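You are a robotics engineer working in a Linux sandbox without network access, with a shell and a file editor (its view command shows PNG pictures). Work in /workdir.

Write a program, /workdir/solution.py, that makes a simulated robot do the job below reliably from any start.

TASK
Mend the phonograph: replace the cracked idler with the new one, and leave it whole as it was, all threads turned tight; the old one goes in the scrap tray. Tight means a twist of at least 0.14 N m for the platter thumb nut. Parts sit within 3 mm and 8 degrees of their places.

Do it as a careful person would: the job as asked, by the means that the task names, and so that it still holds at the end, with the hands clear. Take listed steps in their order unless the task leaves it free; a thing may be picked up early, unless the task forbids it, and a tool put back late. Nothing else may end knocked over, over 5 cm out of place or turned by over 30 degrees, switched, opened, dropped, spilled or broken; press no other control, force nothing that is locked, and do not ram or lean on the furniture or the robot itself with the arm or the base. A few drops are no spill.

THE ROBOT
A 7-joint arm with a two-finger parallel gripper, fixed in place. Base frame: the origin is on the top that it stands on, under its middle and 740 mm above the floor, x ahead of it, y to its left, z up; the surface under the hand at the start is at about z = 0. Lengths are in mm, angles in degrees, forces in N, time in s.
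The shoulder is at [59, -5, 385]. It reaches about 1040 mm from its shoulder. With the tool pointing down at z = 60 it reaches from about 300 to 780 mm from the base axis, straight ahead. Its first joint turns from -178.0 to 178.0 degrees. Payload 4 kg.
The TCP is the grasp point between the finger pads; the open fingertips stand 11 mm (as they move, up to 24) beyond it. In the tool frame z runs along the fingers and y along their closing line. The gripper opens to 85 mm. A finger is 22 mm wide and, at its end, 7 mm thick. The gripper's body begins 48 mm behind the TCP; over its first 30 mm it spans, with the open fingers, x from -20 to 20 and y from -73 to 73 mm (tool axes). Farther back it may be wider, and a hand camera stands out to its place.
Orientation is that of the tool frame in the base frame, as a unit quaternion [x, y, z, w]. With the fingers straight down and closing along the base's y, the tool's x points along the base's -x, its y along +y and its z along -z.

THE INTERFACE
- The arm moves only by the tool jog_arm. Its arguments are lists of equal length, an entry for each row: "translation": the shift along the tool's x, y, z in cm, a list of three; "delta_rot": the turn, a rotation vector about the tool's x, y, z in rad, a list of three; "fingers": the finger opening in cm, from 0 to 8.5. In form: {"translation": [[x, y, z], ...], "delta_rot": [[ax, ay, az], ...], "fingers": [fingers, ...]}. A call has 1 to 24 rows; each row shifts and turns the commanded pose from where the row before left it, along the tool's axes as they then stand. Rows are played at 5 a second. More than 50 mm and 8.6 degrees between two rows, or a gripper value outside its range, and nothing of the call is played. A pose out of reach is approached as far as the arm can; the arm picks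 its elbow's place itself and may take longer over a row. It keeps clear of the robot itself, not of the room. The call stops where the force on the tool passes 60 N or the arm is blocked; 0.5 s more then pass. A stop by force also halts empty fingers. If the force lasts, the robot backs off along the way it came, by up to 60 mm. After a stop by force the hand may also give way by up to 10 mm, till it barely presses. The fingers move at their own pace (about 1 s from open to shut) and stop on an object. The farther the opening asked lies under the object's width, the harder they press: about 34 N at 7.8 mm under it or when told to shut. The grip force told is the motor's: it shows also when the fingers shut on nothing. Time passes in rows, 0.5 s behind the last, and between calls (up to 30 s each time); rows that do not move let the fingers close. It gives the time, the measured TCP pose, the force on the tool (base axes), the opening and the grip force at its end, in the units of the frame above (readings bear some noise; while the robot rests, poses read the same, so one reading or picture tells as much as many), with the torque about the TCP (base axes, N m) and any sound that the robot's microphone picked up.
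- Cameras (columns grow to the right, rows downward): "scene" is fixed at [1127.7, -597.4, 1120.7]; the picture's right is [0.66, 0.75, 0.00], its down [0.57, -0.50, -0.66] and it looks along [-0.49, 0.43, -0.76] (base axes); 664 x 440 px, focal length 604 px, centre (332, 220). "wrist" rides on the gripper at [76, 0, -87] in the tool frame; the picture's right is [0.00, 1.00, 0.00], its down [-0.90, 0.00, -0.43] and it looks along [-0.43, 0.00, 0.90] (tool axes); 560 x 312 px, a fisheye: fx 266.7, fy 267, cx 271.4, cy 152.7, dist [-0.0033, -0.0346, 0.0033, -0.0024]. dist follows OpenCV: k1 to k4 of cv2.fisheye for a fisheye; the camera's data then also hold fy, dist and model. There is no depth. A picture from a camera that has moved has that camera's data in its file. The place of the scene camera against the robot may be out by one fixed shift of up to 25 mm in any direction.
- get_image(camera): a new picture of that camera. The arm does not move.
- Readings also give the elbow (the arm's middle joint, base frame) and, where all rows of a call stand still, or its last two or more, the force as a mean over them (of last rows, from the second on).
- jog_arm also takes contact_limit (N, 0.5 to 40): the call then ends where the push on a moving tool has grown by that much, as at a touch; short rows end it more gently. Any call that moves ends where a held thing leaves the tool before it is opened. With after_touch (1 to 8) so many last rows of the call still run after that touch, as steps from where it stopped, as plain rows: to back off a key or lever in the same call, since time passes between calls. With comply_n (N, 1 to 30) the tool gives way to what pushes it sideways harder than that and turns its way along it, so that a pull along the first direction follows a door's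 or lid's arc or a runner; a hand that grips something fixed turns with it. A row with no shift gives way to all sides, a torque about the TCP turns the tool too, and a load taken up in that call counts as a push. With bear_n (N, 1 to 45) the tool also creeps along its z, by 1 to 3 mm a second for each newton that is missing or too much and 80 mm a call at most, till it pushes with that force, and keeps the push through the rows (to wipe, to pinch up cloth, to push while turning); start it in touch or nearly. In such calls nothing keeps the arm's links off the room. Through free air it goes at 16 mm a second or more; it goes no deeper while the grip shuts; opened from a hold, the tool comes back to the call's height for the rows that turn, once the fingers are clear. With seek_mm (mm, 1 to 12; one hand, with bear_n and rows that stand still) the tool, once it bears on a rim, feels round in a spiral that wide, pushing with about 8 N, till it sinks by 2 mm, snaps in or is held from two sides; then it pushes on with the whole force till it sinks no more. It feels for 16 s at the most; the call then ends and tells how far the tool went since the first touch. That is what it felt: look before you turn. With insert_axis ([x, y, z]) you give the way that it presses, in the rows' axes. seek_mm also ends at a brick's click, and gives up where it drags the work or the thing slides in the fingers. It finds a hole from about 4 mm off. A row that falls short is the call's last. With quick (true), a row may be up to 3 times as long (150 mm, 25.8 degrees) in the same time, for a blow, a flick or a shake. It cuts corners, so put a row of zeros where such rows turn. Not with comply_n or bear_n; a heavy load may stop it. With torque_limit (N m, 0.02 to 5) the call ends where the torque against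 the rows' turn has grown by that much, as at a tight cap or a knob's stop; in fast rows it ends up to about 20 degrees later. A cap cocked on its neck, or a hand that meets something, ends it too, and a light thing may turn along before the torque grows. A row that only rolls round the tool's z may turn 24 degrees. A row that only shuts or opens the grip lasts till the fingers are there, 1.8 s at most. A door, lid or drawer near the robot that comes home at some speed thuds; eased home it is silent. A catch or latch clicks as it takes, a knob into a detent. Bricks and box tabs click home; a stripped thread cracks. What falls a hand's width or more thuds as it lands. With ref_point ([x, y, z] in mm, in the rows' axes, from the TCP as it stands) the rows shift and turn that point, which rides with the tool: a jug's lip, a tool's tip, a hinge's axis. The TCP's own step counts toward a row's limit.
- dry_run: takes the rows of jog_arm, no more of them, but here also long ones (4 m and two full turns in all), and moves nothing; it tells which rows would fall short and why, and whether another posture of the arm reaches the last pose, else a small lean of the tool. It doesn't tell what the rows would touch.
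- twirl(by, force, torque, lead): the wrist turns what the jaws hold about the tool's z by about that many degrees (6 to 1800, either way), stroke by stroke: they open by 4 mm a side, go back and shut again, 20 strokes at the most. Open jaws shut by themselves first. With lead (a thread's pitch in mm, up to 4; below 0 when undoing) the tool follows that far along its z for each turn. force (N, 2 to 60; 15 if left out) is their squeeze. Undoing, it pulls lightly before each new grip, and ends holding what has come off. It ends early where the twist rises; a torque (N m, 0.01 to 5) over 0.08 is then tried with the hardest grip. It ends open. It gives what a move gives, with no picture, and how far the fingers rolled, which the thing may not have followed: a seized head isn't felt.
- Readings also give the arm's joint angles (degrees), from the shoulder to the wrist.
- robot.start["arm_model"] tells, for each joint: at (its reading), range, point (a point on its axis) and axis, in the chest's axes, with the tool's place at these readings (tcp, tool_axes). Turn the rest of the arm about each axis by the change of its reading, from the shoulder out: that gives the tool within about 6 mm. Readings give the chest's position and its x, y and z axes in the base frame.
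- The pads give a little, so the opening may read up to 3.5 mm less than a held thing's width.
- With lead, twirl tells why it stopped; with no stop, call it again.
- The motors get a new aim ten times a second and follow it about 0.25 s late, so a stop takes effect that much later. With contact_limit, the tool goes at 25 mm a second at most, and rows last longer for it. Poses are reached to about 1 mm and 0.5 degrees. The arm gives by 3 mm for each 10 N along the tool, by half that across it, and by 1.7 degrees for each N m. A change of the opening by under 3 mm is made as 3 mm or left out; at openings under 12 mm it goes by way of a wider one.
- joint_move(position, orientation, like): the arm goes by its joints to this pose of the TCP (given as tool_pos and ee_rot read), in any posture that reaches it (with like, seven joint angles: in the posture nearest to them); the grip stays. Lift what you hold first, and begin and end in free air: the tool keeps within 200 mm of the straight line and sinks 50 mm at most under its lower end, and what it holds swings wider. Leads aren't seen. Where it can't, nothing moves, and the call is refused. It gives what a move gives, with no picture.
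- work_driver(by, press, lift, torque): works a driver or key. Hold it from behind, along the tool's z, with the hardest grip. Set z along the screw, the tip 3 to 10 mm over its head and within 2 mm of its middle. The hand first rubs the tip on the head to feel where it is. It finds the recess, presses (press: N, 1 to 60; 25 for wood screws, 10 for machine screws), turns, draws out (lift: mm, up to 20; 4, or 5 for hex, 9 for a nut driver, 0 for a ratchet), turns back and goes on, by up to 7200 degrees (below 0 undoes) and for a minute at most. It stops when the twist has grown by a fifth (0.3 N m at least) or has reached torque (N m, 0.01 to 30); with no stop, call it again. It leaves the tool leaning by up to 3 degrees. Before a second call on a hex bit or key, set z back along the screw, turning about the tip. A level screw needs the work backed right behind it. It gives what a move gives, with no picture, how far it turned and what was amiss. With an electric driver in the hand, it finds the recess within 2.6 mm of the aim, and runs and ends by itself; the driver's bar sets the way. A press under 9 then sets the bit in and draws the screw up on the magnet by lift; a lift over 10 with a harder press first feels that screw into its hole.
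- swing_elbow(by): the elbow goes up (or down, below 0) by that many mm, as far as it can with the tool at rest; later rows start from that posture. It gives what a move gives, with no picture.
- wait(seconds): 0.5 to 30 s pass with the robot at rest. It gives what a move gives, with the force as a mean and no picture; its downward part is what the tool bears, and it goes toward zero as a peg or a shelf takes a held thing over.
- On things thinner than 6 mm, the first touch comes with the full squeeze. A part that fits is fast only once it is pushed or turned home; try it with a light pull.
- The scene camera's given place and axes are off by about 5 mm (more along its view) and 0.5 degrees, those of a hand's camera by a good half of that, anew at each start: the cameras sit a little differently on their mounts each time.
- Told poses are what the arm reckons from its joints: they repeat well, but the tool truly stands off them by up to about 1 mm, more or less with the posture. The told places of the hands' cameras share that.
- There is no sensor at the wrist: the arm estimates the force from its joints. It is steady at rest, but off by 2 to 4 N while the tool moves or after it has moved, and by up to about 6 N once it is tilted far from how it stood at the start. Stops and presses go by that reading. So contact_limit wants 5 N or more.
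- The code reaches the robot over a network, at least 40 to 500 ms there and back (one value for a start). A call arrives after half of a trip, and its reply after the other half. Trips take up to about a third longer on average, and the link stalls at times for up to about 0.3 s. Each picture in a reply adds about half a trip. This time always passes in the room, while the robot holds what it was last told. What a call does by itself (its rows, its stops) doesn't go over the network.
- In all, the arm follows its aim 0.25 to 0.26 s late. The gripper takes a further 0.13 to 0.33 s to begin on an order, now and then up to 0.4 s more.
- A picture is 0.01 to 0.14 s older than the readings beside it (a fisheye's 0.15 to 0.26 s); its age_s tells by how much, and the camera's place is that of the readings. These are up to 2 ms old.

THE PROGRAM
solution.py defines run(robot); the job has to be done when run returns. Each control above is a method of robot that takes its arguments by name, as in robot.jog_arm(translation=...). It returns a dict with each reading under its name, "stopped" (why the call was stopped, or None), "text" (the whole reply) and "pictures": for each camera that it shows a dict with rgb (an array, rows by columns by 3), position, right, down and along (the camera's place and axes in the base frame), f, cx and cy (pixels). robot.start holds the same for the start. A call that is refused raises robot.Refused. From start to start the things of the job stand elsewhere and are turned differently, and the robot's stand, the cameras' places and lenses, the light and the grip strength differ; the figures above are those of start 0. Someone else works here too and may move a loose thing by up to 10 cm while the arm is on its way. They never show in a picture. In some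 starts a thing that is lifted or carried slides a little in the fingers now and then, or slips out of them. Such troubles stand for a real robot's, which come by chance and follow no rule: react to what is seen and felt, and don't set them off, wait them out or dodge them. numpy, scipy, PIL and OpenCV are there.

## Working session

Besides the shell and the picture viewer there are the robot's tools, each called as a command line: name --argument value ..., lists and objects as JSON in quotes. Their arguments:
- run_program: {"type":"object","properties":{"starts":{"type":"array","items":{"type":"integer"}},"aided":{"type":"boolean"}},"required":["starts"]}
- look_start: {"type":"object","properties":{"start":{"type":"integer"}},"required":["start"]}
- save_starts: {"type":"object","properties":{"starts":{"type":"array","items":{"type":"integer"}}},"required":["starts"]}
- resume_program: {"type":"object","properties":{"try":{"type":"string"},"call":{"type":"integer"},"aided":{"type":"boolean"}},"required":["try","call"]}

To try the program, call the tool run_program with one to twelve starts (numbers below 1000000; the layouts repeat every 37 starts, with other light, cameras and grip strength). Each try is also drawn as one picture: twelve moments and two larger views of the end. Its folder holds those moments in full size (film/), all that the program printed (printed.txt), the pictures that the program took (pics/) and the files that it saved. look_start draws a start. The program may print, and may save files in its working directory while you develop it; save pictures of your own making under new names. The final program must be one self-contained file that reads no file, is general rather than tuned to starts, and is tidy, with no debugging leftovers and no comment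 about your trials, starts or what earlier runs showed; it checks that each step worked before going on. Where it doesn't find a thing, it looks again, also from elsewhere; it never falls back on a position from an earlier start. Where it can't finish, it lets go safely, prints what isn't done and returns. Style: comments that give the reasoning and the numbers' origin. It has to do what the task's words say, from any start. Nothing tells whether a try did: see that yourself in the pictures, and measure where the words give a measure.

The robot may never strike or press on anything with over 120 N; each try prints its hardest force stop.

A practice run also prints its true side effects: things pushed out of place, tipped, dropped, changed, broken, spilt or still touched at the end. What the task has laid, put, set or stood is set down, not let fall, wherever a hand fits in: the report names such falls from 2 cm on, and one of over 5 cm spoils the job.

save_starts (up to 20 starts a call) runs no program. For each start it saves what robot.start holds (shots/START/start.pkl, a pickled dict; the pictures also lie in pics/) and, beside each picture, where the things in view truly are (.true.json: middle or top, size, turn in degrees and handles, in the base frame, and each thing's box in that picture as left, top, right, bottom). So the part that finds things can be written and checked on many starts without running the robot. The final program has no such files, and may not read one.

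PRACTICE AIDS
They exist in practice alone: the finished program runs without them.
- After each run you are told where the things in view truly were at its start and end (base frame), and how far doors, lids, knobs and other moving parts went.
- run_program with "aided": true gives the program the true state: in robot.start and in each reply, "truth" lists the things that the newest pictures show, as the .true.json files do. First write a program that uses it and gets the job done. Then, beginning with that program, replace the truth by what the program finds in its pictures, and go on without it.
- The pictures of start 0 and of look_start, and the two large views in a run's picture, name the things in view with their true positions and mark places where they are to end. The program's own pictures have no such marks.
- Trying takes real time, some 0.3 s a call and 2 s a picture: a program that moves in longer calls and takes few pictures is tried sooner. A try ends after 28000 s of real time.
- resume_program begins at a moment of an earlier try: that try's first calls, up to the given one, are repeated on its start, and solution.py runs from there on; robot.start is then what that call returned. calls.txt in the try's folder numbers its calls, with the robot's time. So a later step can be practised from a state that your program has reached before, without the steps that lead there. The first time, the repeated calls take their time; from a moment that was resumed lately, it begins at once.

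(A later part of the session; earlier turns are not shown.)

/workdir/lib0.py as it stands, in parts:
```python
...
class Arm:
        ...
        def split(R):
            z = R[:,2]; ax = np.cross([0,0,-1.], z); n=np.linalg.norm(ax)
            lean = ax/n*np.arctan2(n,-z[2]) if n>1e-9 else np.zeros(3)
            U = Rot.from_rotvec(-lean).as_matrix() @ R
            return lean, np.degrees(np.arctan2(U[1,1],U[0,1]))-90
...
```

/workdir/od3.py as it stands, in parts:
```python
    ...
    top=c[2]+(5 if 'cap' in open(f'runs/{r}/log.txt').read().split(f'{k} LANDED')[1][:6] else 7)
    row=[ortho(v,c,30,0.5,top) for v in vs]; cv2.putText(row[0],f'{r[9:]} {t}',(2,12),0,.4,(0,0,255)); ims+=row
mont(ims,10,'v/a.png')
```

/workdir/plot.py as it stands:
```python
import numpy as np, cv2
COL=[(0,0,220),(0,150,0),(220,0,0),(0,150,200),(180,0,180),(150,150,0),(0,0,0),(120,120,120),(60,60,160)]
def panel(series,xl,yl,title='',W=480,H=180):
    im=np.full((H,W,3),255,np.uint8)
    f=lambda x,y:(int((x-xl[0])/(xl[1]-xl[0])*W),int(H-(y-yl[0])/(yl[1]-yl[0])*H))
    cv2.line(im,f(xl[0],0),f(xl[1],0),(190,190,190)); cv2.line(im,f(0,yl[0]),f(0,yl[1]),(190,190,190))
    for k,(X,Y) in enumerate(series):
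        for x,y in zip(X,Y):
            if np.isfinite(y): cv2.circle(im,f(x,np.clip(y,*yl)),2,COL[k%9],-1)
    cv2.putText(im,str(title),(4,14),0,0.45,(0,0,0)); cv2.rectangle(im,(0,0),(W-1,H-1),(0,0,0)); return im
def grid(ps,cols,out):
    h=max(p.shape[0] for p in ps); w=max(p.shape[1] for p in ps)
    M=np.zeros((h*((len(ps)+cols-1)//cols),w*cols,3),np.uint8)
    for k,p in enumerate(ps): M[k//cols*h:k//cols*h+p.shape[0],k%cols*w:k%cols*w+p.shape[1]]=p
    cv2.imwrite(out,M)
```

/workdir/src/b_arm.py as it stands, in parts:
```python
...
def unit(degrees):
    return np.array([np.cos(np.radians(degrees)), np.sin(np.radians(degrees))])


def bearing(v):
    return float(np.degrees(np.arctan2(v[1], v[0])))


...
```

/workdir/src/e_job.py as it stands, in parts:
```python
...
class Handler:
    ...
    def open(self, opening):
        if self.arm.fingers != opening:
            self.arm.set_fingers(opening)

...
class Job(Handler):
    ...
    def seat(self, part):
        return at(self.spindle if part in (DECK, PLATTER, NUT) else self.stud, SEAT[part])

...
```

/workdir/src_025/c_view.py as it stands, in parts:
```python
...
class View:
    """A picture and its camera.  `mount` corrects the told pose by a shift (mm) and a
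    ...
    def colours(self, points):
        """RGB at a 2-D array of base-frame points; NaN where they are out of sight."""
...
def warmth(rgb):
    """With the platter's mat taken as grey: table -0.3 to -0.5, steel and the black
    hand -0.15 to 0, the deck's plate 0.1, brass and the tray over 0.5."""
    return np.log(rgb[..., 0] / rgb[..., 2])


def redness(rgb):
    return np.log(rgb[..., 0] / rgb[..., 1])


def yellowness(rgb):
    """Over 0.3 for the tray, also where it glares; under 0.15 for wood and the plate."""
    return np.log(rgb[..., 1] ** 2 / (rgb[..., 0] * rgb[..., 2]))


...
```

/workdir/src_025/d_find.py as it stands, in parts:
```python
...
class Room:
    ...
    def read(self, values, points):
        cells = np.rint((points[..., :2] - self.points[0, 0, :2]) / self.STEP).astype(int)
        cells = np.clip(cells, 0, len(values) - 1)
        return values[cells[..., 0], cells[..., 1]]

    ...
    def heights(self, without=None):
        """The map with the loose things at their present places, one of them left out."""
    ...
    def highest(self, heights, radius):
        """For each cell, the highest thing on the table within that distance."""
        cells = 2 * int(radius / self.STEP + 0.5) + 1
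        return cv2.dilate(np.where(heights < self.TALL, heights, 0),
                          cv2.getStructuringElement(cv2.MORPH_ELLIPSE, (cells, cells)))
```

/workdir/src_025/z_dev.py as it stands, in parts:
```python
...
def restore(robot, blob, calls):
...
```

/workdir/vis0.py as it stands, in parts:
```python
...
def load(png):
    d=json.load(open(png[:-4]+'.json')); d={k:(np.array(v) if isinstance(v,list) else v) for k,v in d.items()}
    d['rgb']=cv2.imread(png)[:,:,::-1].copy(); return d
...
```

View /workdir/v/a.png

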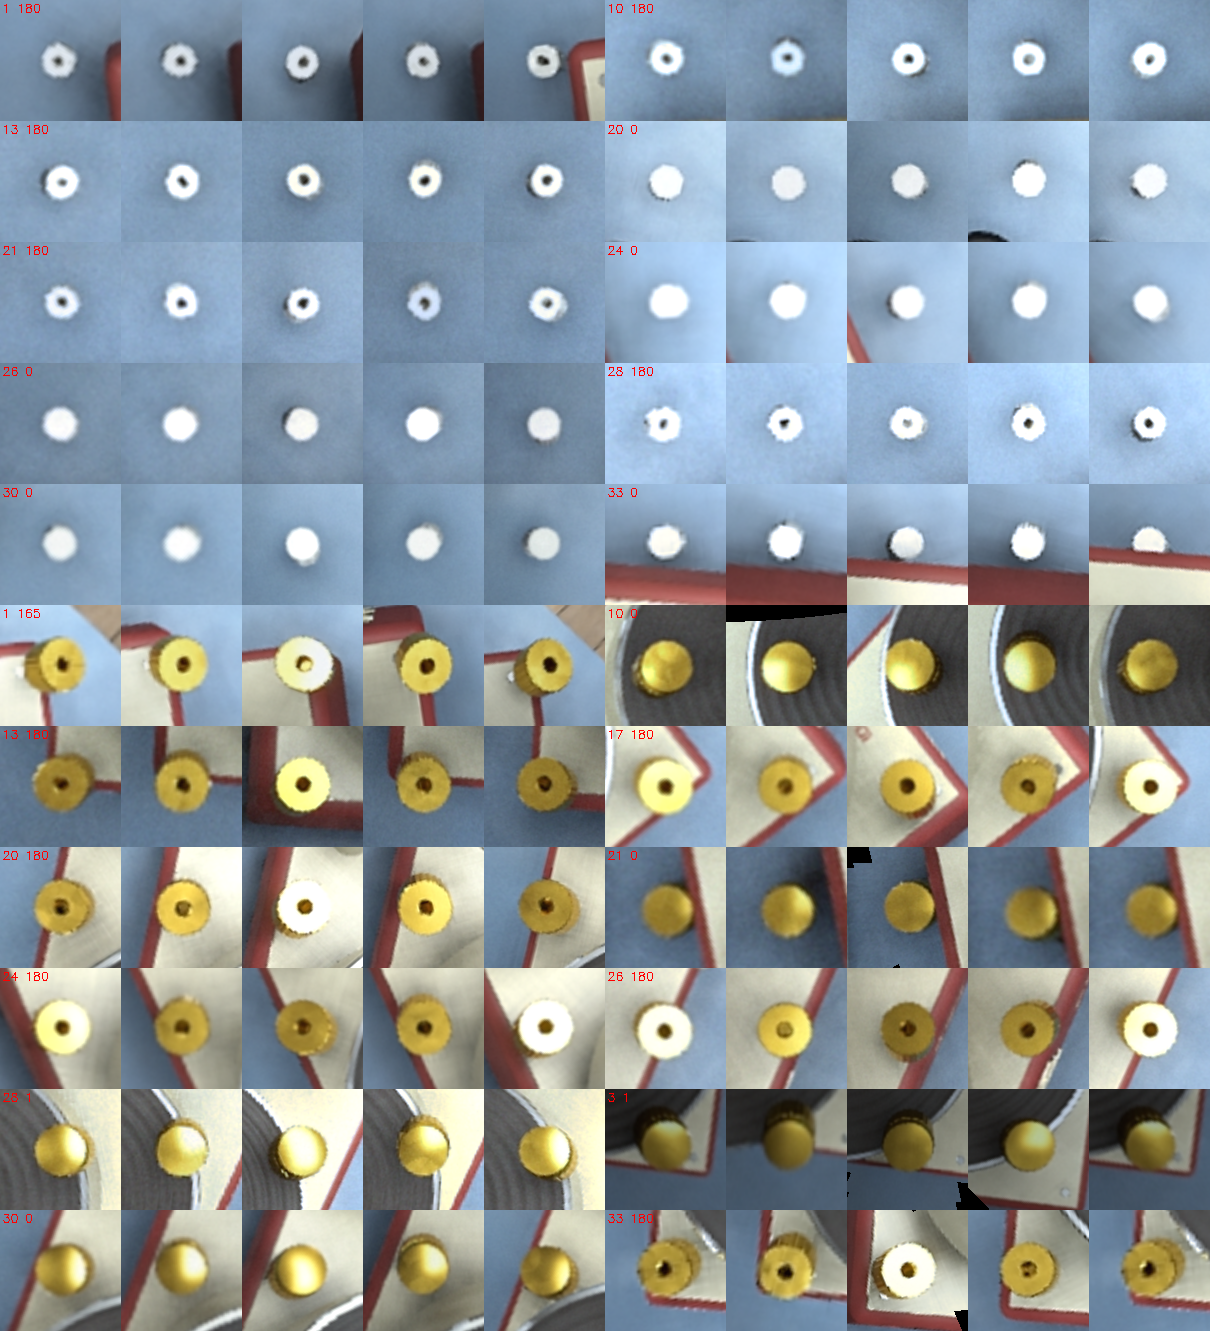

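```bash
cd /workdir && cat > oj.py <<'E'
# offline job rebuilt from a saved state
import sys,glob,json,warnings,os,re,pickle,zlib,base64; warnings.simplefilter('ignore')
exec(''.join(open(f'src/{n}.py').read() for n in ('a_head','b_arm','c_view','d_find','e_job','z_dev')))
from plot import grid as mont
def log(*a): pass
THINGS={t.name:t for t in list(globals().values()) if isinstance(t,Thing)}
def view(run,call):
    d=pickle.load(open(f'runs/{run}/view_{call}.bin','rb')); p=d['pic']; p['rgb']=cv2.imdecode(np.frombuffer(p['rgb'],np.uint8),1)
    v=View(p,d['mount'],d['gains'],d['hand']); v.d=d; return v
def calls(run,kind='view'): return sorted(int(f.split('_')[-1][:-4]) for f in glob.glob(f'runs/{run}/{kind}_*.bin'))
class R: start=None
def job_at(run,call):
    k=[c for c in calls(run,'state') if c<=call][-1]
    job=restore(R,base64.b64encode(open(f'runs/{run}/state_{k}.bin','rb').read()),k)
    v=view(run,[c for c in calls(run) if c<=call][-1]); job.places.clear(); job.places.update({THINGS[n]:p for n,p in v.d['places'].items()}); job.hold=None
    return job
def cases(pat='02[57]_*'):
    out=[]; seen=set()
    for r in sorted(glob.glob('runs/'+pat)):
        for m in re.finditer(r'(\d+) LANDED ([a-z ]+) \((?:array\()?\[(.*?)\]\)?, (\d+)\) near \[(.*?)\]',open(r+'/log.txt').read()):
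            c=np.array(eval(m[3]),float); key=(r,tuple(c))
            if key not in seen and c[2]>0: out.append((r[5:],int(m[1]),THINGS[m[2]],c,int(m[4]),at(eval(m[5]),0)))
            seen.add(key)
    return out
def far(r,k): return [view(r,j) for j in calls(r) if k-9<=j<=k]
def close(r,k): return [view(r,j) for j in calls(r) if k<j<=k+7][:3]
def ortho(v,c,half,res,z): return np.nan_to_num(v.colours(grid(c,half,res,z))).clip(0,255).astype(np.uint8)[::-1,::-1,::-1].copy()
E
cat > ff1.py <<'E'
from oj import *
import time
FE={CAP:(lightness,5.5,10,10.3),NUT:(warmth,9,16.5,15.5),NEW_IDLER:(lightness,12,19,10),OLD_IDLER:(redness,12,25,9)}
def volume(views,part,near,job,half=170,step=2):
    f,inner,outer,level=FE[part]; room=job.room; H=room.heights(part)
    low=ndimage.minimum_filter(H,5); high=room.highest(H,part.radius+5)
    out=[]
    for z in range(0,124,4):
        P=grid(near,half,step,z+level)
        ok=(room.read(low,P)-5<z)&(z<room.read(high,P)+10)
        for t,p in job.places.items():
            if t not in (part,DECK,TRAY): ok&=np.linalg.norm(P[...,:2]-p[:2],axis=-1)>(0 if t is OLD_IDLER and part is CAP else max(t.width/2,part.radius))
        if not ok.any(): out.append(np.zeros(ok.shape)); continue
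        F=np.array([f(v.colours(P)) for v in views]); m=np.nanmean(F,0); m[np.isfinite(F).sum(0)<2]=np.nan
        m=cv2.GaussianBlur(m.astype(np.float32),(3,3),0)
        sh=lambda d: cv2.warpAffine(m,np.float32([[1,0,-d[1]/step],[0,1,-d[0]/step]]),m.shape[::-1],borderValue=np.nan)
        falls=np.nan_to_num([sh(inner*unit(a))-sh(outer*unit(a)) for a in np.arange(0,360,22.5)])
        out.append(np.sort(falls,0)[2]*ok)
    return np.array(out),P
if __name__=='__main__':
  for r,k,part,c,t,near in cases():
    if part is PLATTER or part.name not in sys.argv[1:]: continue
    job=job_at(r,k); job.places.pop(part,None); vs=far(r,k); t0=time.time()
    V,P=volume(vs,part,near,job)
    d=np.linalg.norm(P[...,:2]-c[:2],axis=-1)
    A=V*(d<8); i=np.unravel_index(A.argmax(),A.shape); B=V*(d>part.radius+8); j=np.unravel_index(B.argmax(),B.shape)
    print(r[1:3],r[9:],k,part.name[:7],int(c[2]),t,'true %.3f'%A[i],np.round(np.r_[P[i[1:]][:2]-c[:2],i[0]*4+part.height/2-c[2]]).astype(int),'false %.3f'%B[j],np.round(np.r_[(P[j[1:]][:2]-job.spindle)@np.c_[unit(job.room.yaw),unit(job.room.yaw+90)],j[0]*4]).astype(int),'!!' if B[j]>A[i]*.8 else '',flush=True)
E
(python ff1.py cap > /tmp/a.txt &  python ff1.py "thumb nut" "new idler" "cracked idler" > /tmp/b.txt; wait); cat /tmp/a.txt; sort -k4,4 -s /tmp/b.txt
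```

```text
25 20 180 cap 6 0 true 0.103 [ 0 -1  0] false 0.247 [-33 -50  72] !!
25 36 150 cap 82 0 true 0.917 [1 0 0] false 0.096 [110  79  84] 
25 7 153 cap 6 180 true 0.396 [0 0 0] false 0.192 [-31 -49  72] 
27 1 203 cap 64 0 true 0.055 [1 1 2] false 0.282 [-205   69   56] !!
27 1 242 cap 64 0 true 0.064 [-1  1  2] false 0.246 [-32 -51  72] !!
27 1 282 cap 6 180 true 0.352 [0 0 0] false 0.108 [152 -79 104] 
27 10 229 cap 64 0 true 0.137 [-4 -1  6] false 0.281 [-25 -46  72] !!
27 10 261 cap 64 0 true 0.116 [ 0 -2 -2] false 0.303 [-27 -45  72] !!
27 10 301 cap 6 180 true 0.387 [1 0 0] false 0.188 [113 194  56] 
27 13 205 cap 64 0 true 0.180 [ 1 -1  2] false 0.361 [-31 -39  72] !!
27 13 245 cap 64 0 true 0.189 [1 0 2] false 0.364 [-37 -41  72] !!
27 13 284 cap 6 180 true 0.331 [-1  0  4] false 0.138 [127  87  80] 
27 17 209 cap 64 0 true 0.047 [-1 -1  2] false 0.226 [-31 -47  72] !!
27 20 204 cap 64 0 true 0.070 [-1  1 -2] false 0.275 [-33 -45  72] !!
27 20 245 cap 64 0 true 0.029 [ 1 -1  2] false 0.197 [-30 -45  72] !!
27 20 284 cap 6 0 true 0.221 [-1 -1  4] false 0.173 [256 184  56] 
27 21 196 cap 64 0 true 0.122 [-1  0 -2] false 0.307 [-29 -47  72] !!
27 21 236 cap 64 0 true 0.146 [-1  0  2] false 0.326 [-31 -45  72] !!
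27 21 275 cap 6 180 true 0.276 [0 0 0] false 0.246 [ 109 -208   56] !!
27 24 202 cap 64 0 true 0.080 [ 1  1 -2] false 0.334 [-33 -46  72] !!
27 24 236 cap 64 0 true 0.017 [ 0  0 -2] false 0.193 [-29 -50  72] !!
27 24 274 cap 6 0 true 0.195 [ 0 -1  0] false 0.119 [ 209 -236    8] 
27 26 202 cap 64 0 true 0.148 [ 0 -1  2] false 0.256 [-30 -48  72] !!
27 26 242 cap 64 0 true 0.156 [ 1  1 -2] false 0.275 [-26 -47  72] !!
27 26 280 cap 6 0 true 0.399 [0 0 0] false 0.179 [ 104 -202   56] 
27 28 204 cap 64 0 true 0.050 [1 0 2] false 0.134 [-80 179   8] !!
27 28 243 cap 64 0 true 0.056 [0 0 6] false 0.290 [-33 -46  72] !!
27 28 283 cap 6 180 true 0.225 [0 0 0] false 0.102 [216  20  16] 
27 30 200 cap 64 0 true 0.084 [-1  0  2] false 0.276 [-31 -44  72] !!
27 30 239 cap 64 0 true 0.182 [-1  0 -2] false 0.169 [-32 -50  72] !!
27 30 271 cap 6 0 true 0.324 [ 0 -1  0] false 0.120 [  53 -104   16] 
27 33 197 cap 64 0 true 0.043 [0 0 6] false 0.155 [-29 -48  72] !!
27 33 237 cap 64 0 true 0.074 [ 0  1 -2] false 0.242 [-34 -45  72] !!
27 33 270 cap 6 0 true 0.362 [1 1 0] false 0.072 [154  79  68] 
25 16 164 cracked 69 0 true 0.304 [-1  1  5] false 0.110 [-119   94   12] 
25 16 190 cracked 65 173 true 0.284 [ 0 -1  9] false 0.115 [-109  114    4] 
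25 18 241 cracked 10 180 true 0.183 [-2  4 16] false 0.213 [193  95  64] !!
25 2 164 cracked 64 0 true 0.361 [ 0 -1 -2] false 0.086 [ 167 -109    4] 
25 2 189 cracked 6 180 true 0.475 [0 0 4] false 0.165 [163  92   0] 
25 20 209 cracked 15 27 true 0.389 [2 1 7] false 0.209 [164 -87  12] 
25 20 232 cracked 17 32 true 0.362 [ 3 -1  5] false 0.214 [166 -86  16] 
25 20 282 cracked 10 0 true 0.204 [-4 -1 16] false 0.065 [484 112   0] 
25 22 246 cracked 21 52 true 0.231 [-7  1  9] false 0.069 [ 305 -329   28] 
25 9 215 cracked 6 0 true 0.436 [-1  4  4] false 0.155 [159  96   0] 
25 9 240 cracked 6 0 true 0.462 [1 1 0] false 0.359 [165  85  32] 
25 9 268 cracked 10 0 true 0.148 [ 1  0 16] false 0.281 [175  84  44] !!
25 20 307 new idl 20 126 true -0.000 [-161 -206  -14] false 0.110 [161  91  68] !!
25 36 205 new idl 6 0 true 1.042 [ 2 -1  0] false 0.107 [137 -73  92] 
25 9 296 new idl 6 180 true 0.838 [0 3 4] false 0.133 [137 111  16] 
27 1 324 new idl 64 0 true 0.868 [ 0  1 -2] false 0.109 [185  97   0] 
27 1 365 new idl 22 90 true -0.000 [-168 -152  -16] false 0.043 [-304   90    4] !!
27 10 344 new idl 64 0 true 0.939 [ 0 -1 -2] false 0.115 [140  89  72] 
27 10 384 new idl 50 37 true 0.428 [ 3 -4 -8] false 0.090 [149  97  64] 
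27 13 326 new idl 64 0 true 0.978 [ 0 -2 -2] false 0.079 [-73 -52  92] 
27 13 367 new idl 6 180 true 1.229 [ 0 -1  4] false 0.073 [ -76 -122   44] 
27 17 257 new idl 64 0 true 0.823 [ 1 -1 -2] false 0.062 [-74 -38  88] 
27 20 326 new idl 64 0 true 0.717 [-1  0 -2] false 0.071 [170 124  24] 
27 21 317 new idl 64 0 true 0.839 [-1 -2 -2] false 0.113 [172  85  36] 
27 24 310 new idl 64 0 true 0.755 [ 0  0 -2] false 0.048 [-46 -69  92] 
27 26 321 new idl 64 0 true 0.841 [ 1 -1 -2] false 0.146 [132 -70 100] 
27 28 325 new idl 64 0 true 0.750 [-1  1 -2] false 0.053 [119 -63 116] 
27 28 365 new idl 6 180 true 0.918 [-2  0  4] false 0.024 [-355  193   36] 
27 3 202 new idl 64 0 true 0.973 [ 1  0 -2] false 0.122 [133 -76  96] 
27 3 241 new idl 6 180 true 0.843 [-1  2  0] false 0.041 [285 202   8] 
27 30 314 new idl 71 27 true 0.682 [ 1  1 -5] false 0.084 [-93 -87  32] 
27 33 307 new idl 64 0 true 0.873 [ 0  0 -2] false 0.052 [-102  -85   24] 
27 33 346 new idl 38 0 true 0.951 [1 0 0] false 0.033 [-169  -75   40] 
25 14 114 thumb n 9 0 true 0.597 [ 2 -1  0] false 0.288 [399 -14  28] 
25 15 114 thumb n 9 0 true 0.542 [-3  1 12] false 0.142 [-111  101   12] 
25 20 114 thumb n 104 0 true 0.358 [ 2 -3  0] false 0.171 [208  72  28] 
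25 28 115 thumb n 103 1 true 0.317 [ -5   3 -30] false 0.145 [237  80  28] 
25 28 138 thumb n 103 1 true 0.343 [-4  4 10] false 0.162 [ 45 101  16] 
25 28 163 thumb n 9 0 true 0.803 [ 0 -4  0] false 0.256 [280  53  28] 
27 1 124 thumb n 66 165 true 0.438 [  0  -1 -18] false 0.080 [ -14 -102   12] 
27 10 124 thumb n 103 0 true 0.487 [-3  1 -2] false 0.142 [   9 -114    0] 
27 13 124 thumb n 67 180 true 0.808 [ 3 -2  2] false 0.132 [-82  69 104] 
27 17 131 thumb n 67 180 true 0.333 [0 0 2] false 0.124 [-106  103   16] 
27 20 124 thumb n 67 180 true 0.423 [-1 -2  2] false 0.145 [204  80  28] 
27 21 124 thumb n 9 0 true 0.792 [-4 -3  0] false 0.183 [ 80 101  56] 
27 24 124 thumb n 67 180 true 0.526 [ -1   4 -14] false 0.160 [ 96 104   8] 
27 26 124 thumb n 67 180 true 0.386 [  0  -1 -10] false 0.111 [113 -97   8] 
27 28 124 thumb n 102 1 true 0.301 [-3  5 10] false 0.091 [  66 -100   12] 
27 3 123 thumb n 102 1 true 0.688 [ 3 -2 -6] false 0.114 [-115  -48   36] 
27 30 123 thumb n 67 0 true 0.371 [-2  3 10] false 0.135 [ 74 107   8] 
27 33 124 thumb n 67 180 true 0.615 [ 2 -1  2] false 0.130 [-54  77 100] 
```

```bash
cd /workdir && cat > ff2.py <<'E'
from oj import *
def blue(rgb): return np.log(rgb[...,2])
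def brown(rgb): return redness(rgb)-yellowness(rgb)*0.7
def gold(rgb): return warmth(rgb)+yellowness(rgb)
FE={CAP:[(blue,6,10,10.3)],NUT:[(warmth,9,16.5,13),(yellowness,9,16.5,13),(gold,9,16.5,13)],NEW_IDLER:[(lightness,12,19,10)],OLD_IDLER:[(redness,12,25,9),(brown,12,25,9),(warmth,12,19,9),(redness,12,19,9)]}
FE[CAP]+=[(blue,6.5,9.5,10.3),(blue,5,11,10.3)]
def scan(views,part,near,job,fe,half=170,step=1.5):
    f,inner,outer,level=fe; room=job.room; H=room.heights(part)
    out=[]; levels=(0,32,58,95,SEAT[part])
    for n,z in enumerate(levels):
        P=grid(near,half,step,z+level)
        if n==4: ok=np.linalg.norm(P[...,:2]-job.seat(part)[:2],axis=-1)<20
        else:
            ok=room.read(ndimage.binary_dilation(H==z if z else H<=22,iterations=2),P)
            for t,p in job.places.items():
                if t not in (part,DECK,TRAY): ok&=np.linalg.norm(P[...,:2]-p[:2],axis=-1)>t.width/2+part.radius/2
        if not ok.any(): out.append(np.zeros((2,*ok.shape))); continue
        F=np.array([f(v.colours(P)) for v in views]); m=np.nanmean(F,0); m[np.isfinite(F).sum(0)<2]=np.nan
        m=cv2.GaussianBlur(m.astype(np.float32),(3,3),0.6)
        sh=lambda d: cv2.warpAffine(m,np.float32([[1,0,-d[1]/step],[0,1,-d[0]/step]]),m.shape[::-1],borderValue=np.nan)
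        A=np.arange(0,360,22.5)
        ins=np.array([sh(inner*unit(a)) for a in A]); falls=np.nan_to_num(ins-[sh(outer*unit(a)) for a in A])
        q=np.sort(falls,0)[2]
        out.append([q*ok,np.nan_to_num(q/(ins.std(0)+(0.01 if part is CAP else 0.05)))*ok])
    return np.array(out),P,levels
if __name__=='__main__':
  for r,k,part,c,t,near in cases():
    if part is PLATTER or part.name not in sys.argv[1:]: continue
    job=job_at(r,k); job.places.pop(part,None); vs=far(r,k)
    if job.stud is None and part is not NUT: job.stud=job.places[OLD_IDLER][:2]
    s=''
    for fe in FE[part]:
      VV,P,L=scan(vs,part,near,job,fe)
      for V in (VV[:,0],VV[:,1]):
        d=np.linalg.norm(P[...,:2]-c[:2],axis=-1)
        A=V*(d<8); i=np.unravel_index(A.argmax(),A.shape); B=V*(d>part.radius+8); j=np.unravel_index(B.argmax(),B.shape)
        s+=' %5.2f/%.2f%s'%(A[i],B[j],'!' if B[j]>A[i]*.8 else ' ')
      if fe is FE[part][0]: e=str(np.round(np.r_[P[i[1:]][:2]-c[:2],L[i[0]]+part.height/2-c[2]]).astype(int))+str(np.round(np.r_[(P[j[1:]][:2]-job.spindle)@np.c_[unit(job.room.yaw),unit(job.room.yaw+90)],L[j[0]]]).astype(int))
    print(r[9:].ljust(2),k,part.name[:3],'%3d %3d'%(c[2],t),s,e,flush=True)
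E
(python ff2.py cap > /tmp/a.txt &  python ff2.py "thumb nut" "cracked idler" > /tmp/b.txt; wait); cat /tmp/a.txt; sort -k3,3 -s /tmp/b.txt
```

```text
20 180 cap   6   0   0.04/0.15!  2.73/1.83   0.03/0.11!  1.98/1.18   0.04/0.17!  3.11/1.73  [1 0 0][-33 -50  75]
36 150 cap  82   0   1.27/0.06  56.44/0.87   1.05/0.04  33.79/0.53   1.57/0.08  93.00/1.05  [ 0  0 -2][-121  110    0]
7  153 cap   6 180   0.38/0.07  19.47/0.72   0.33/0.05  13.16/0.48   0.39/0.12  20.48/1.20  [-1  0  0][-24  -5  58]
1  203 cap  64   0   0.09/0.06   3.29/1.07   0.07/0.04   2.69/0.72   0.11/0.09!  6.97/1.84  [1 0 0][-38 -47  75]
1  242 cap  64   0   0.12/0.20!  5.79/2.93   0.10/0.17!  4.11/2.36   0.13/0.28!  8.50/2.46  [-1  1  0][-31 -51  75]
1  282 cap   6 180   0.35/0.05   5.73/0.72   0.29/0.04   3.47/0.58   0.34/0.09  13.15/1.46  [0 2 0][ 379 -130    0]
10 229 cap  64   0   0.17/0.14!  7.67/0.97   0.13/0.13!  4.91/0.77   0.21/0.06  12.81/1.15  [-1  0  0][-25 -46  75]
10 261 cap  64   0   0.17/0.14! 11.16/1.09   0.15/0.10   8.82/0.89   0.20/0.19! 15.17/2.04  [ 1 -1  0][ 136 -103   58]
10 301 cap   6 180   0.34/0.07  11.32/1.16   0.27/0.07   5.81/0.83   0.37/0.07  18.60/1.55  [ 0 -1  0][267 196   0]
13 205 cap  64   0   0.24/0.22! 10.77/1.15   0.22/0.12   7.42/0.69   0.27/0.25! 18.21/2.46  [ 0 -1  0][156  86   0]
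13 245 cap  64   0   0.26/0.22! 11.73/3.39   0.22/0.16   8.26/2.46   0.28/0.27! 19.97/2.83  [ 1 -1  0][-37 -40  75]
13 284 cap   6 180   0.30/0.04  10.42/1.43   0.25/0.04   6.06/0.63   0.32/0.05  14.14/1.56  [ 0 -2  0][109  80  58]
17 209 cap  64   0   0.12/0.15!  8.69/1.95   0.10/0.14!  5.72/1.41   0.14/0.21! 12.23/4.66  [0 0 0][167 -22   0]
20 204 cap  64   0   0.12/0.32!  6.56/5.34!  0.11/0.23!  4.55/4.37!  0.13/0.37! 10.30/5.48  [0 0 0][-34 -47  75]
20 245 cap  64   0   0.06/0.15!  3.66/1.80   0.05/0.11!  2.93/1.26   0.07/0.17!  4.49/1.66  [ 0 -1  0][-29 -44  75]
20 284 cap   6   0   0.16/0.08   8.64/0.97   0.14/0.07   5.36/0.74   0.16/0.08  13.70/1.36  [0 0 0][126  92  58]
21 196 cap  64   0   0.17/0.17!  7.73/1.00   0.14/0.09   5.03/0.80   0.20/0.20! 12.80/1.53  [0 0 0][-26 -47  75]
21 236 cap  64   0   0.21/0.27!  7.15/3.73   0.17/0.23!  4.68/3.94!  0.23/0.32! 14.19/2.09  [-1  0  0][-31 -43  75]
21 275 cap   6 180   0.24/0.09  12.29/1.13   0.20/0.08   8.27/0.78   0.25/0.14  16.87/1.39  [0 0 0][104  92  58]
24 202 cap  64   0   0.14/0.31!  5.80/9.50!  0.12/0.24!  3.98/6.71!  0.17/0.36! 10.47/6.67  [ 0 -1  0][-32 -45  75]
24 236 cap  64   0   0.05/0.12!  3.67/1.61   0.04/0.09!  2.60/1.21   0.05/0.11!  4.80/2.34  [ 1 -2  0][-28 -49  75]
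24 274 cap   6   0   0.11/0.07   8.74/0.69   0.10/0.05   6.84/0.53   0.12/0.11! 11.80/1.38  [ 0 -2  0][241 -83   0]
26 202 cap  64   0   0.22/0.15  14.56/1.78   0.19/0.13  12.12/1.25   0.25/0.11  16.86/2.92  [-1  0  0][-29 -48  75]
26 242 cap  64   0   0.22/0.21!  6.63/1.38   0.19/0.15   4.45/1.24   0.24/0.23! 10.57/1.69  [-1  1  0][-26 -45  75]
26 280 cap   6   0   0.34/0.10  10.95/0.81   0.29/0.07   6.84/0.56   0.38/0.13  24.06/1.55  [0 1 0][ 43 -99   0]
28 204 cap  64   0   0.12/0.07   4.99/0.68   0.11/0.06   3.51/0.48   0.13/0.15!  8.55/2.22  [0 0 0][178  21  58]
28 243 cap  64   0   0.12/0.30!  4.38/6.06!  0.10/0.24!  3.08/4.59!  0.14/0.34!  7.93/4.64  [-1 -1  0][-32 -45  75]
28 283 cap   6 180   0.12/0.03   9.27/0.76   0.11/0.03   7.03/0.52   0.12/0.05   8.11/1.17  [0 0 0][220 148   0]
30 200 cap  64   0   0.13/0.30!  4.78/4.28!  0.11/0.22!  3.31/3.91!  0.16/0.36!  8.73/3.55  [ 1 -1  0][-31 -42  75]
30 239 cap  64   0   0.27/0.04   8.44/0.67   0.23/0.03   5.94/0.49   0.30/0.05  14.82/1.16  [1 0 0][ -66 -107    0]
30 271 cap   6   0   0.27/0.02   9.90/0.48   0.23/0.01   6.55/0.38   0.31/0.02  19.64/0.80  [0 0 0][ -15 -252    0]
33 197 cap  64   0   0.09/0.05   3.47/0.71   0.08/0.06   2.34/0.58   0.10/0.08   5.90/1.47  [-1  1  0][-22  -8  58]
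33 237 cap  64   0   0.15/0.28!  8.80/4.96   0.13/0.22!  6.38/4.38   0.18/0.27! 13.92/4.61  [0 0 0][-35 -44  75]
33 270 cap   6   0   0.31/0.07  16.45/0.89   0.26/0.05  11.90/0.62   0.33/0.07  15.24/1.57  [2 0 0][111 112  58]
16 164 cra  69   0   0.31/0.08   5.74/0.73   0.34/0.10   6.29/0.55   0.44/0.25   7.75/2.55   0.21/0.06   3.98/0.80  [0 0 0][ 0 -1 58]
16 190 cra  65 173   0.28/0.10   4.04/0.65   0.34/0.16   4.57/0.71   0.40/0.08   4.83/0.36   0.20/0.06   2.66/0.39  [ 1 -1 -1][-109  116    0]
18 241 cra  10 180   0.23/0.08   4.34/0.39   0.46/0.14   8.27/0.37   0.38/0.08   6.00/0.26   0.20/0.04   3.71/0.20  [ 1 -1 -4][342 139   0]
2  164 cra  64   0   0.38/0.08   7.24/0.67   0.42/0.11   7.68/0.61   0.46/0.21   8.26/1.34   0.22/0.05   4.19/0.63  [1 0 0][ 4 -2 58]
2  189 cra   6 180   0.49/0.16   9.30/0.76   0.46/0.24   8.51/0.76   0.48/0.08   8.67/0.34   0.22/0.08   4.25/0.37  [-1  0  0][160  90   0]
20 209 cra  15  27   0.29/0.19   3.80/1.22   0.37/0.34!  4.57/1.49   0.33/0.11   2.88/0.59   0.13/0.10   1.81/0.67  [ 1  2 -9][155  98   0]
20 232 cra  17  32   0.24/0.18   1.81/1.14   0.17/0.32!  1.44/1.41!  0.35/0.08   1.27/0.51   0.11/0.09!  0.82/0.56  [  4   2 -11][180 -65  58]
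20 282 cra  10   0   0.26/0.06   4.93/0.40   0.46/0.01   7.45/0.18   0.40/0.12   6.54/0.27   0.19/0.04   3.58/0.23  [ 2  1 -4][479 110   0]
22 246 cra  21  52   0.19/0.06   2.28/0.46   0.32/0.02   4.08/0.30   0.21/0.12   1.18/0.25   0.10/0.04   1.12/0.31  [  0   2 -15][ 312 -341    0]
9  215 cra   6   0   0.46/0.16   7.25/0.98   0.43/0.28   6.42/1.39   0.45/0.17   7.04/1.42   0.20/0.09   3.16/0.65  [0 5 0][158  99   0]
9  240 cra   6   0   0.50/0.19   9.21/1.23   0.49/0.30   7.60/1.48   0.47/0.11   7.69/0.46   0.22/0.10   4.00/0.51  [1 2 0][160 -91   0]
9  268 cra  10   0   0.22/0.14   3.94/0.64   0.41/0.25   6.48/0.70   0.35/0.12   4.74/0.71   0.18/0.12   3.27/0.62  [ 1  2 -4][151  95   0]
14 114 thu   9   0   0.63/0.14   1.55/0.83   0.31/0.04   1.17/0.33   0.93/0.11   1.51/0.75  [ 3 -1  0][173  75  58]
15 114 thu   9   0   0.60/0.11   2.15/0.52   0.60/0.03   3.22/0.47   1.17/0.07   2.79/0.71  [-2 -2  0][ 42 103  58]
20 114 thu 104   0   0.43/0.07   1.76/0.42   0.38/0.03   2.27/0.45   0.81/0.07   2.24/0.62  [ 1 -4  0][-64  59  95]
28 115 thu 103   1   0.28/0.13   0.84/0.56   0.23/0.04   0.97/0.45   0.52/0.08   1.00/0.93! [ 1 -2  0][-98  94   0]
28 138 thu 103   1   0.30/0.17   1.04/0.92!  0.30/0.02   1.30/0.29   0.64/0.12   1.29/1.01  [ -1   7 -36][ 49 103   0]
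28 163 thu   9   0   0.87/0.10   2.58/0.65   0.49/0.06   2.42/0.26   1.37/0.16   2.78/0.50  [ 1 -5  0][-40 108  58]
1  124 thu  66 165   0.40/0.07   4.23/0.35   0.39/0.04   5.00/0.48   0.89/0.08   7.36/0.86  [-1  1  0][-74  56  95]
10 124 thu 103   0   0.48/0.14   1.91/0.84   0.44/0.07   2.63/0.97   0.92/0.09   2.51/0.78  [-3  1  0][  10 -110    0]
13 124 thu  67 180   0.81/0.07  12.55/0.44   0.65/0.04  10.84/0.41   1.60/0.08  22.43/0.85  [0 0 0][-82 -44  95]
17 131 thu  67 180   0.34/0.10   3.60/0.62   0.32/0.04   3.25/0.37   0.70/0.08   5.24/0.81  [0 0 0][-81  48  95]
20 124 thu  67 180   0.44/0.10   5.74/0.47   0.35/0.10   4.61/0.90   0.85/0.10   8.37/1.07  [ 0 -1  0][-11  93  58]
21 124 thu   9   0   0.88/0.21   3.93/1.09   0.73/0.04   6.82/0.61   1.62/0.15   6.60/0.84  [-2  0  0][ 79 101  58]
24 124 thu  67 180   0.54/0.14   4.74/0.80   0.39/0.04   3.54/0.40   0.97/0.10   6.09/0.85  [0 0 0][101 102   0]
26 124 thu  67 180   0.39/0.08   3.48/0.57   0.39/0.02   5.42/0.29   0.85/0.09   6.12/0.82  [-1  1  0][-52 -74  95]
28 124 thu 102   1   0.22/0.08   1.06/0.49   0.20/0.04   0.96/0.47   0.42/0.09   1.19/0.88  [ -4   5 -36][77 48 95]
3  123 thu 102   1   0.72/0.11   3.27/0.57   0.57/0.12   4.05/1.11   1.33/0.14   4.27/1.33  [ 5 -2  2][-113  -94    0]
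30 123 thu  67   0   0.41/0.11   1.35/0.41   0.26/0.03   1.20/0.38   0.67/0.07   1.42/0.75  [ 0 -3  0][166 106   0]
33 124 thu  67 180   0.57/0.13   6.14/0.68   0.53/0.09   6.60/0.68   1.21/0.16   9.74/0.62  [0 1 0][-101   96    0]
```

```bash
cd /workdir && cat > ff3.py <<'E'
from ff2 import *
def fit_circle(eyes,rays,radius,x,scales):
    def spokes(x):
        normal=np.r_[x[3:],1]
        return eyes+rays*((x[:3]-eyes)@normal/(rays@normal))[:,None]-x[:3]
    for scale in scales:
        fit=optimize.least_squares(lambda x: np.r_[np.linalg.norm(spokes(x),axis=1)-radius,x[3:]],x,loss="cauchy",f_scale=scale,x_scale=[1,1,1,0.02,0.02]); x=fit.x
    return x,fit.fun[:-2]
def pose(views,rim,foot):
    x=np.r_[foot+rim.height*UP,0,0]
    for window in (7,4,2.5,2):
        turn=Rot.align_vectors([np.r_[x[3:],1]],[UP])[0].as_matrix()
        eyes,rays=[],[]; n=0
        for v in views:
            angles=np.arange(-178,180,8); angles=angles[(abs(angles)>=rim.arc[0])&(abs(angles)<=rim.arc[1])]
            N=np.c_[unit(angles+bearing(v.position-foot)).T,0*angles]@turn.T
            offs,step=np.linspace(-window,window,41,retstep=True)
            prof=rim.feature(v.colours(x[:3]+N[:,None]*(rim.radius+offs)[:,None]))
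            seen=np.isfinite(prof).all(1)
            if not seen.any(): continue
            fall=-ndimage.gaussian_filter1d(prof[seen],max(1,0.5/step),order=1,mode='nearest'); pk=fall.argmax(1); ok=(pk>0)&(pk<40); n+=seen.sum()
            pts=(x[:3]+N[seen]*(rim.radius+offs[pk])[:,None])[ok]; rays.append(pts-v.position); eyes.append(np.tile(v.position,(len(pts),1)))
        x,res=fit_circle(np.concatenate(eyes),np.concatenate(rays),rim.radius,x,[window/4])
    axis=np.r_[x[3:],1]; axis/=np.linalg.norm(axis)
    return x[:3]-rim.height*axis,axis,(abs(res)<1).sum()/n
if __name__=='__main__':
  for r,k,part,c,t,near in cases():
    if part is PLATTER or part.name not in sys.argv[1:]: continue
    job=job_at(r,k); job.places.pop(part,None); vs=far(r,k)
    if job.stud is None and part is not NUT: job.stud=job.places[OLD_IDLER][:2]
    fe={NUT:(gold,9,16.5,13),OLD_IDLER:(warmth,12,19,9),NEW_IDLER:(lightness,12,19,10)}[part]
    VV,P,L=scan(vs,part,near,job,fe); V=VV[:,0]; i=np.unravel_index(V.argmax(),V.shape); foot=at(P[i[1:]],L[i[0]])
    f,a,s=pose(vs,part.rims[0],foot)
    print(r[9:].ljust(2),k,part.name[:3],'%3d %3d'%(c[2],t),'%.2f'%V.max(),np.round(foot+UP*part.height/2-c).astype(int),np.round(f+a*part.height/2-c).astype(int),'tilt %d share %.2f'%(np.degrees(np.arccos(a[2])),s),flush=True)
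E
(python ff3.py "new idler" > /tmp/a.txt &  python ff3.py "thumb nut" "cracked idler" > /tmp/b.txt; wait); cat /tmp/a.txt; sort -k3,3 -s /tmp/b.txt
```

```text
20 307 new  20 126 0.10 [-59 -19  44] [-64 -19  36] tilt 32 share 0.58
36 205 new   6   0 1.29 [0 0 0] [1 1 3] tilt 5 share 0.73
9  296 new   6 180 0.96 [0 3 0] [0 2 6] tilt 5 share 0.60
1  324 new  64   0 1.00 [0 1 0] [0 1 1] tilt 0 share 0.96
1  365 new  22  90 0.03 [ 12  25 -16] [12 25 -5] tilt 10 share 0.43
10 344 new  64   0 1.09 [ 0 -1  0] [ 0 -1  2] tilt 1 share 0.94
10 384 new  50  37 0.41 [  2  -3 -12] [ 0 -1  1] tilt 37 share 0.99
13 326 new  64   0 1.12 [ 0 -1  0] [ 1 -1  1] tilt 2 share 0.96
13 367 new   6 180 1.34 [ 0 -1  0] [ 0 -1  5] tilt 4 share 0.73
17 257 new  64   0 0.93 [ 0 -1  0] [ 1 -1  2] tilt 2 share 0.92
20 326 new  64   0 0.84 [ 0 -1  0] [0 0 1] tilt 1 share 0.96
21 317 new  64   0 1.00 [ 0 -1  0] [-1 -1  1] tilt 0 share 0.94
24 310 new  64   0 0.85 [0 0 0] [0 0 1] tilt 2 share 0.96
26 321 new  64   0 1.01 [0 1 0] [-1  0  1] tilt 1 share 0.96
28 325 new  64   0 0.85 [0 1 0] [0 1 1] tilt 1 share 0.96
28 365 new   6 180 1.00 [-2  0  0] [-2 -1  4] tilt 5 share 0.91
3  202 new  64   0 1.08 [0 0 0] [1 0 1] tilt 2 share 0.95
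3  241 new   6 180 0.99 [0 2 0] [-2  1  5] tilt 1 share 0.92
30 314 new  71  27 0.80 [ 0  0 -7] [1 0 1] tilt 26 share 0.92
33 307 new  64   0 0.96 [ 0 -1  0] [0 0 1] tilt 0 share 0.99
33 346 new  38   0 1.05 [ 0 -1  0] [0 0 1] tilt 1 share 0.97
16 164 cra  69   0 0.44 [0 0 0] [0 0 2] tilt 2 share 1.00
16 190 cra  65 173 0.40 [ 0 -1 -1] [-1 -1  5] tilt 10 share 0.99
18 241 cra  10 180 0.38 [ 1 -1 -4] [0 1 4] tilt 3 share 1.00
2  164 cra  64   0 0.46 [-1  0  0] [0 0 2] tilt 3 share 1.00
2  189 cra   6 180 0.48 [-1  0  0] [0 0 5] tilt 2 share 1.00
20 209 cra  15  27 0.33 [ 4  7 -9] [ 1  5 -5] tilt 27 share 0.57
20 232 cra  17  32 0.35 [  6   2 -11] [2 1 3] tilt 21 share 0.75
20 282 cra  10   0 0.40 [ 2  1 -4] [0 0 2] tilt 2 share 0.99
22 246 cra  21  52 0.21 [ -6  -1 -15] [-5 -1  1] tilt 50 share 0.66
9  215 cra   6   0 0.45 [0 5 0] [-5  9  8] tilt 21 share 0.60
9  240 cra   6   0 0.47 [1 2 0] [-1  2 19] tilt 7 share 0.62
9  268 cra  10   0 0.35 [-1  2 -4] [0 1 1] tilt 11 share 0.86
14 114 thu   9   0 0.93 [ 1 -1  0] [1 0 0] tilt 4 share 0.96
15 114 thu   9   0 1.17 [0 0 0] [ 0 -2 -1] tilt 14 share 0.97
20 114 thu 104   0 0.81 [ 1 -4  0] [ 0 -1  2] tilt 3 share 0.98
28 115 thu 103   1 0.52 [1 0 0] [0 1 3] tilt 12 share 0.99
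28 138 thu 103   1 0.64 [ 1 -2  0] [-2 -1  2] tilt 16 share 0.91
28 163 thu   9   0 1.37 [ 1 -4  0] [ 1 -1 -1] tilt 4 share 0.92
1  124 thu  66 165 0.89 [-1  2  0] [0 3 5] tilt 11 share 0.76
10 124 thu 103   0 0.92 [-3  1  0] [ 0 -1  4] tilt 11 share 0.91
13 124 thu  67 180 1.60 [ 2 -2  0] [ 2 -1  5] tilt 13 share 0.87
17 131 thu  67 180 0.70 [1 1 0] [ 1 -1  8] tilt 15 share 0.67
20 124 thu  67 180 0.85 [ 0 -2  0] [-1 -2  7] tilt 15 share 0.75
21 124 thu   9   0 1.62 [-2  0  0] [-2 -2  1] tilt 9 share 0.90
24 124 thu  67 180 0.97 [ 0 -2  0] [ 0 -2  6] tilt 20 share 0.72
26 124 thu  67 180 0.85 [-1  1  0] [-1  1  6] tilt 3 share 0.89
28 124 thu 102   1 0.42 [ 1 -2  2] [-1  1  1] tilt 9 share 0.90
3  123 thu 102   1 1.33 [ 5 -2  2] [ 1 -1 -2] tilt 4 share 0.83
30 123 thu  67   0 0.67 [ 0 -3  0] [ 0 -1 -3] tilt 3 share 0.91
33 124 thu  67 180 1.21 [ 0 -1  0] [0 0 4] tilt 2 share 0.71
```

```bash
cd /workdir && cat > od4.py <<'E'
from oj import *
ims=[]
for r,k,part,c,t,near in cases('027_*'):
    if part is NEW_IDLER and (t>80 or r[9:] in ('13','28','3')):
        vs=close(r,k); 
        if r[9:] in ('28','3','13'):
            # hover view of the salvage too
            vs=vs+[view(r,j) for j in calls(r) if k+7<j<=k+11][:1]
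        vs=(vs+far(r,k))[:4]
        row=[ortho(v,c,30,0.2,c[2]+3) for v in vs]; cv2.putText(row[0],f'{r[9:]} {t}',(2,12),0,.5,(0,0,255)); ims+=row
mont(ims,4,'v/a.png'); print(len(ims))
E
python od4.py
```

```text
28
```

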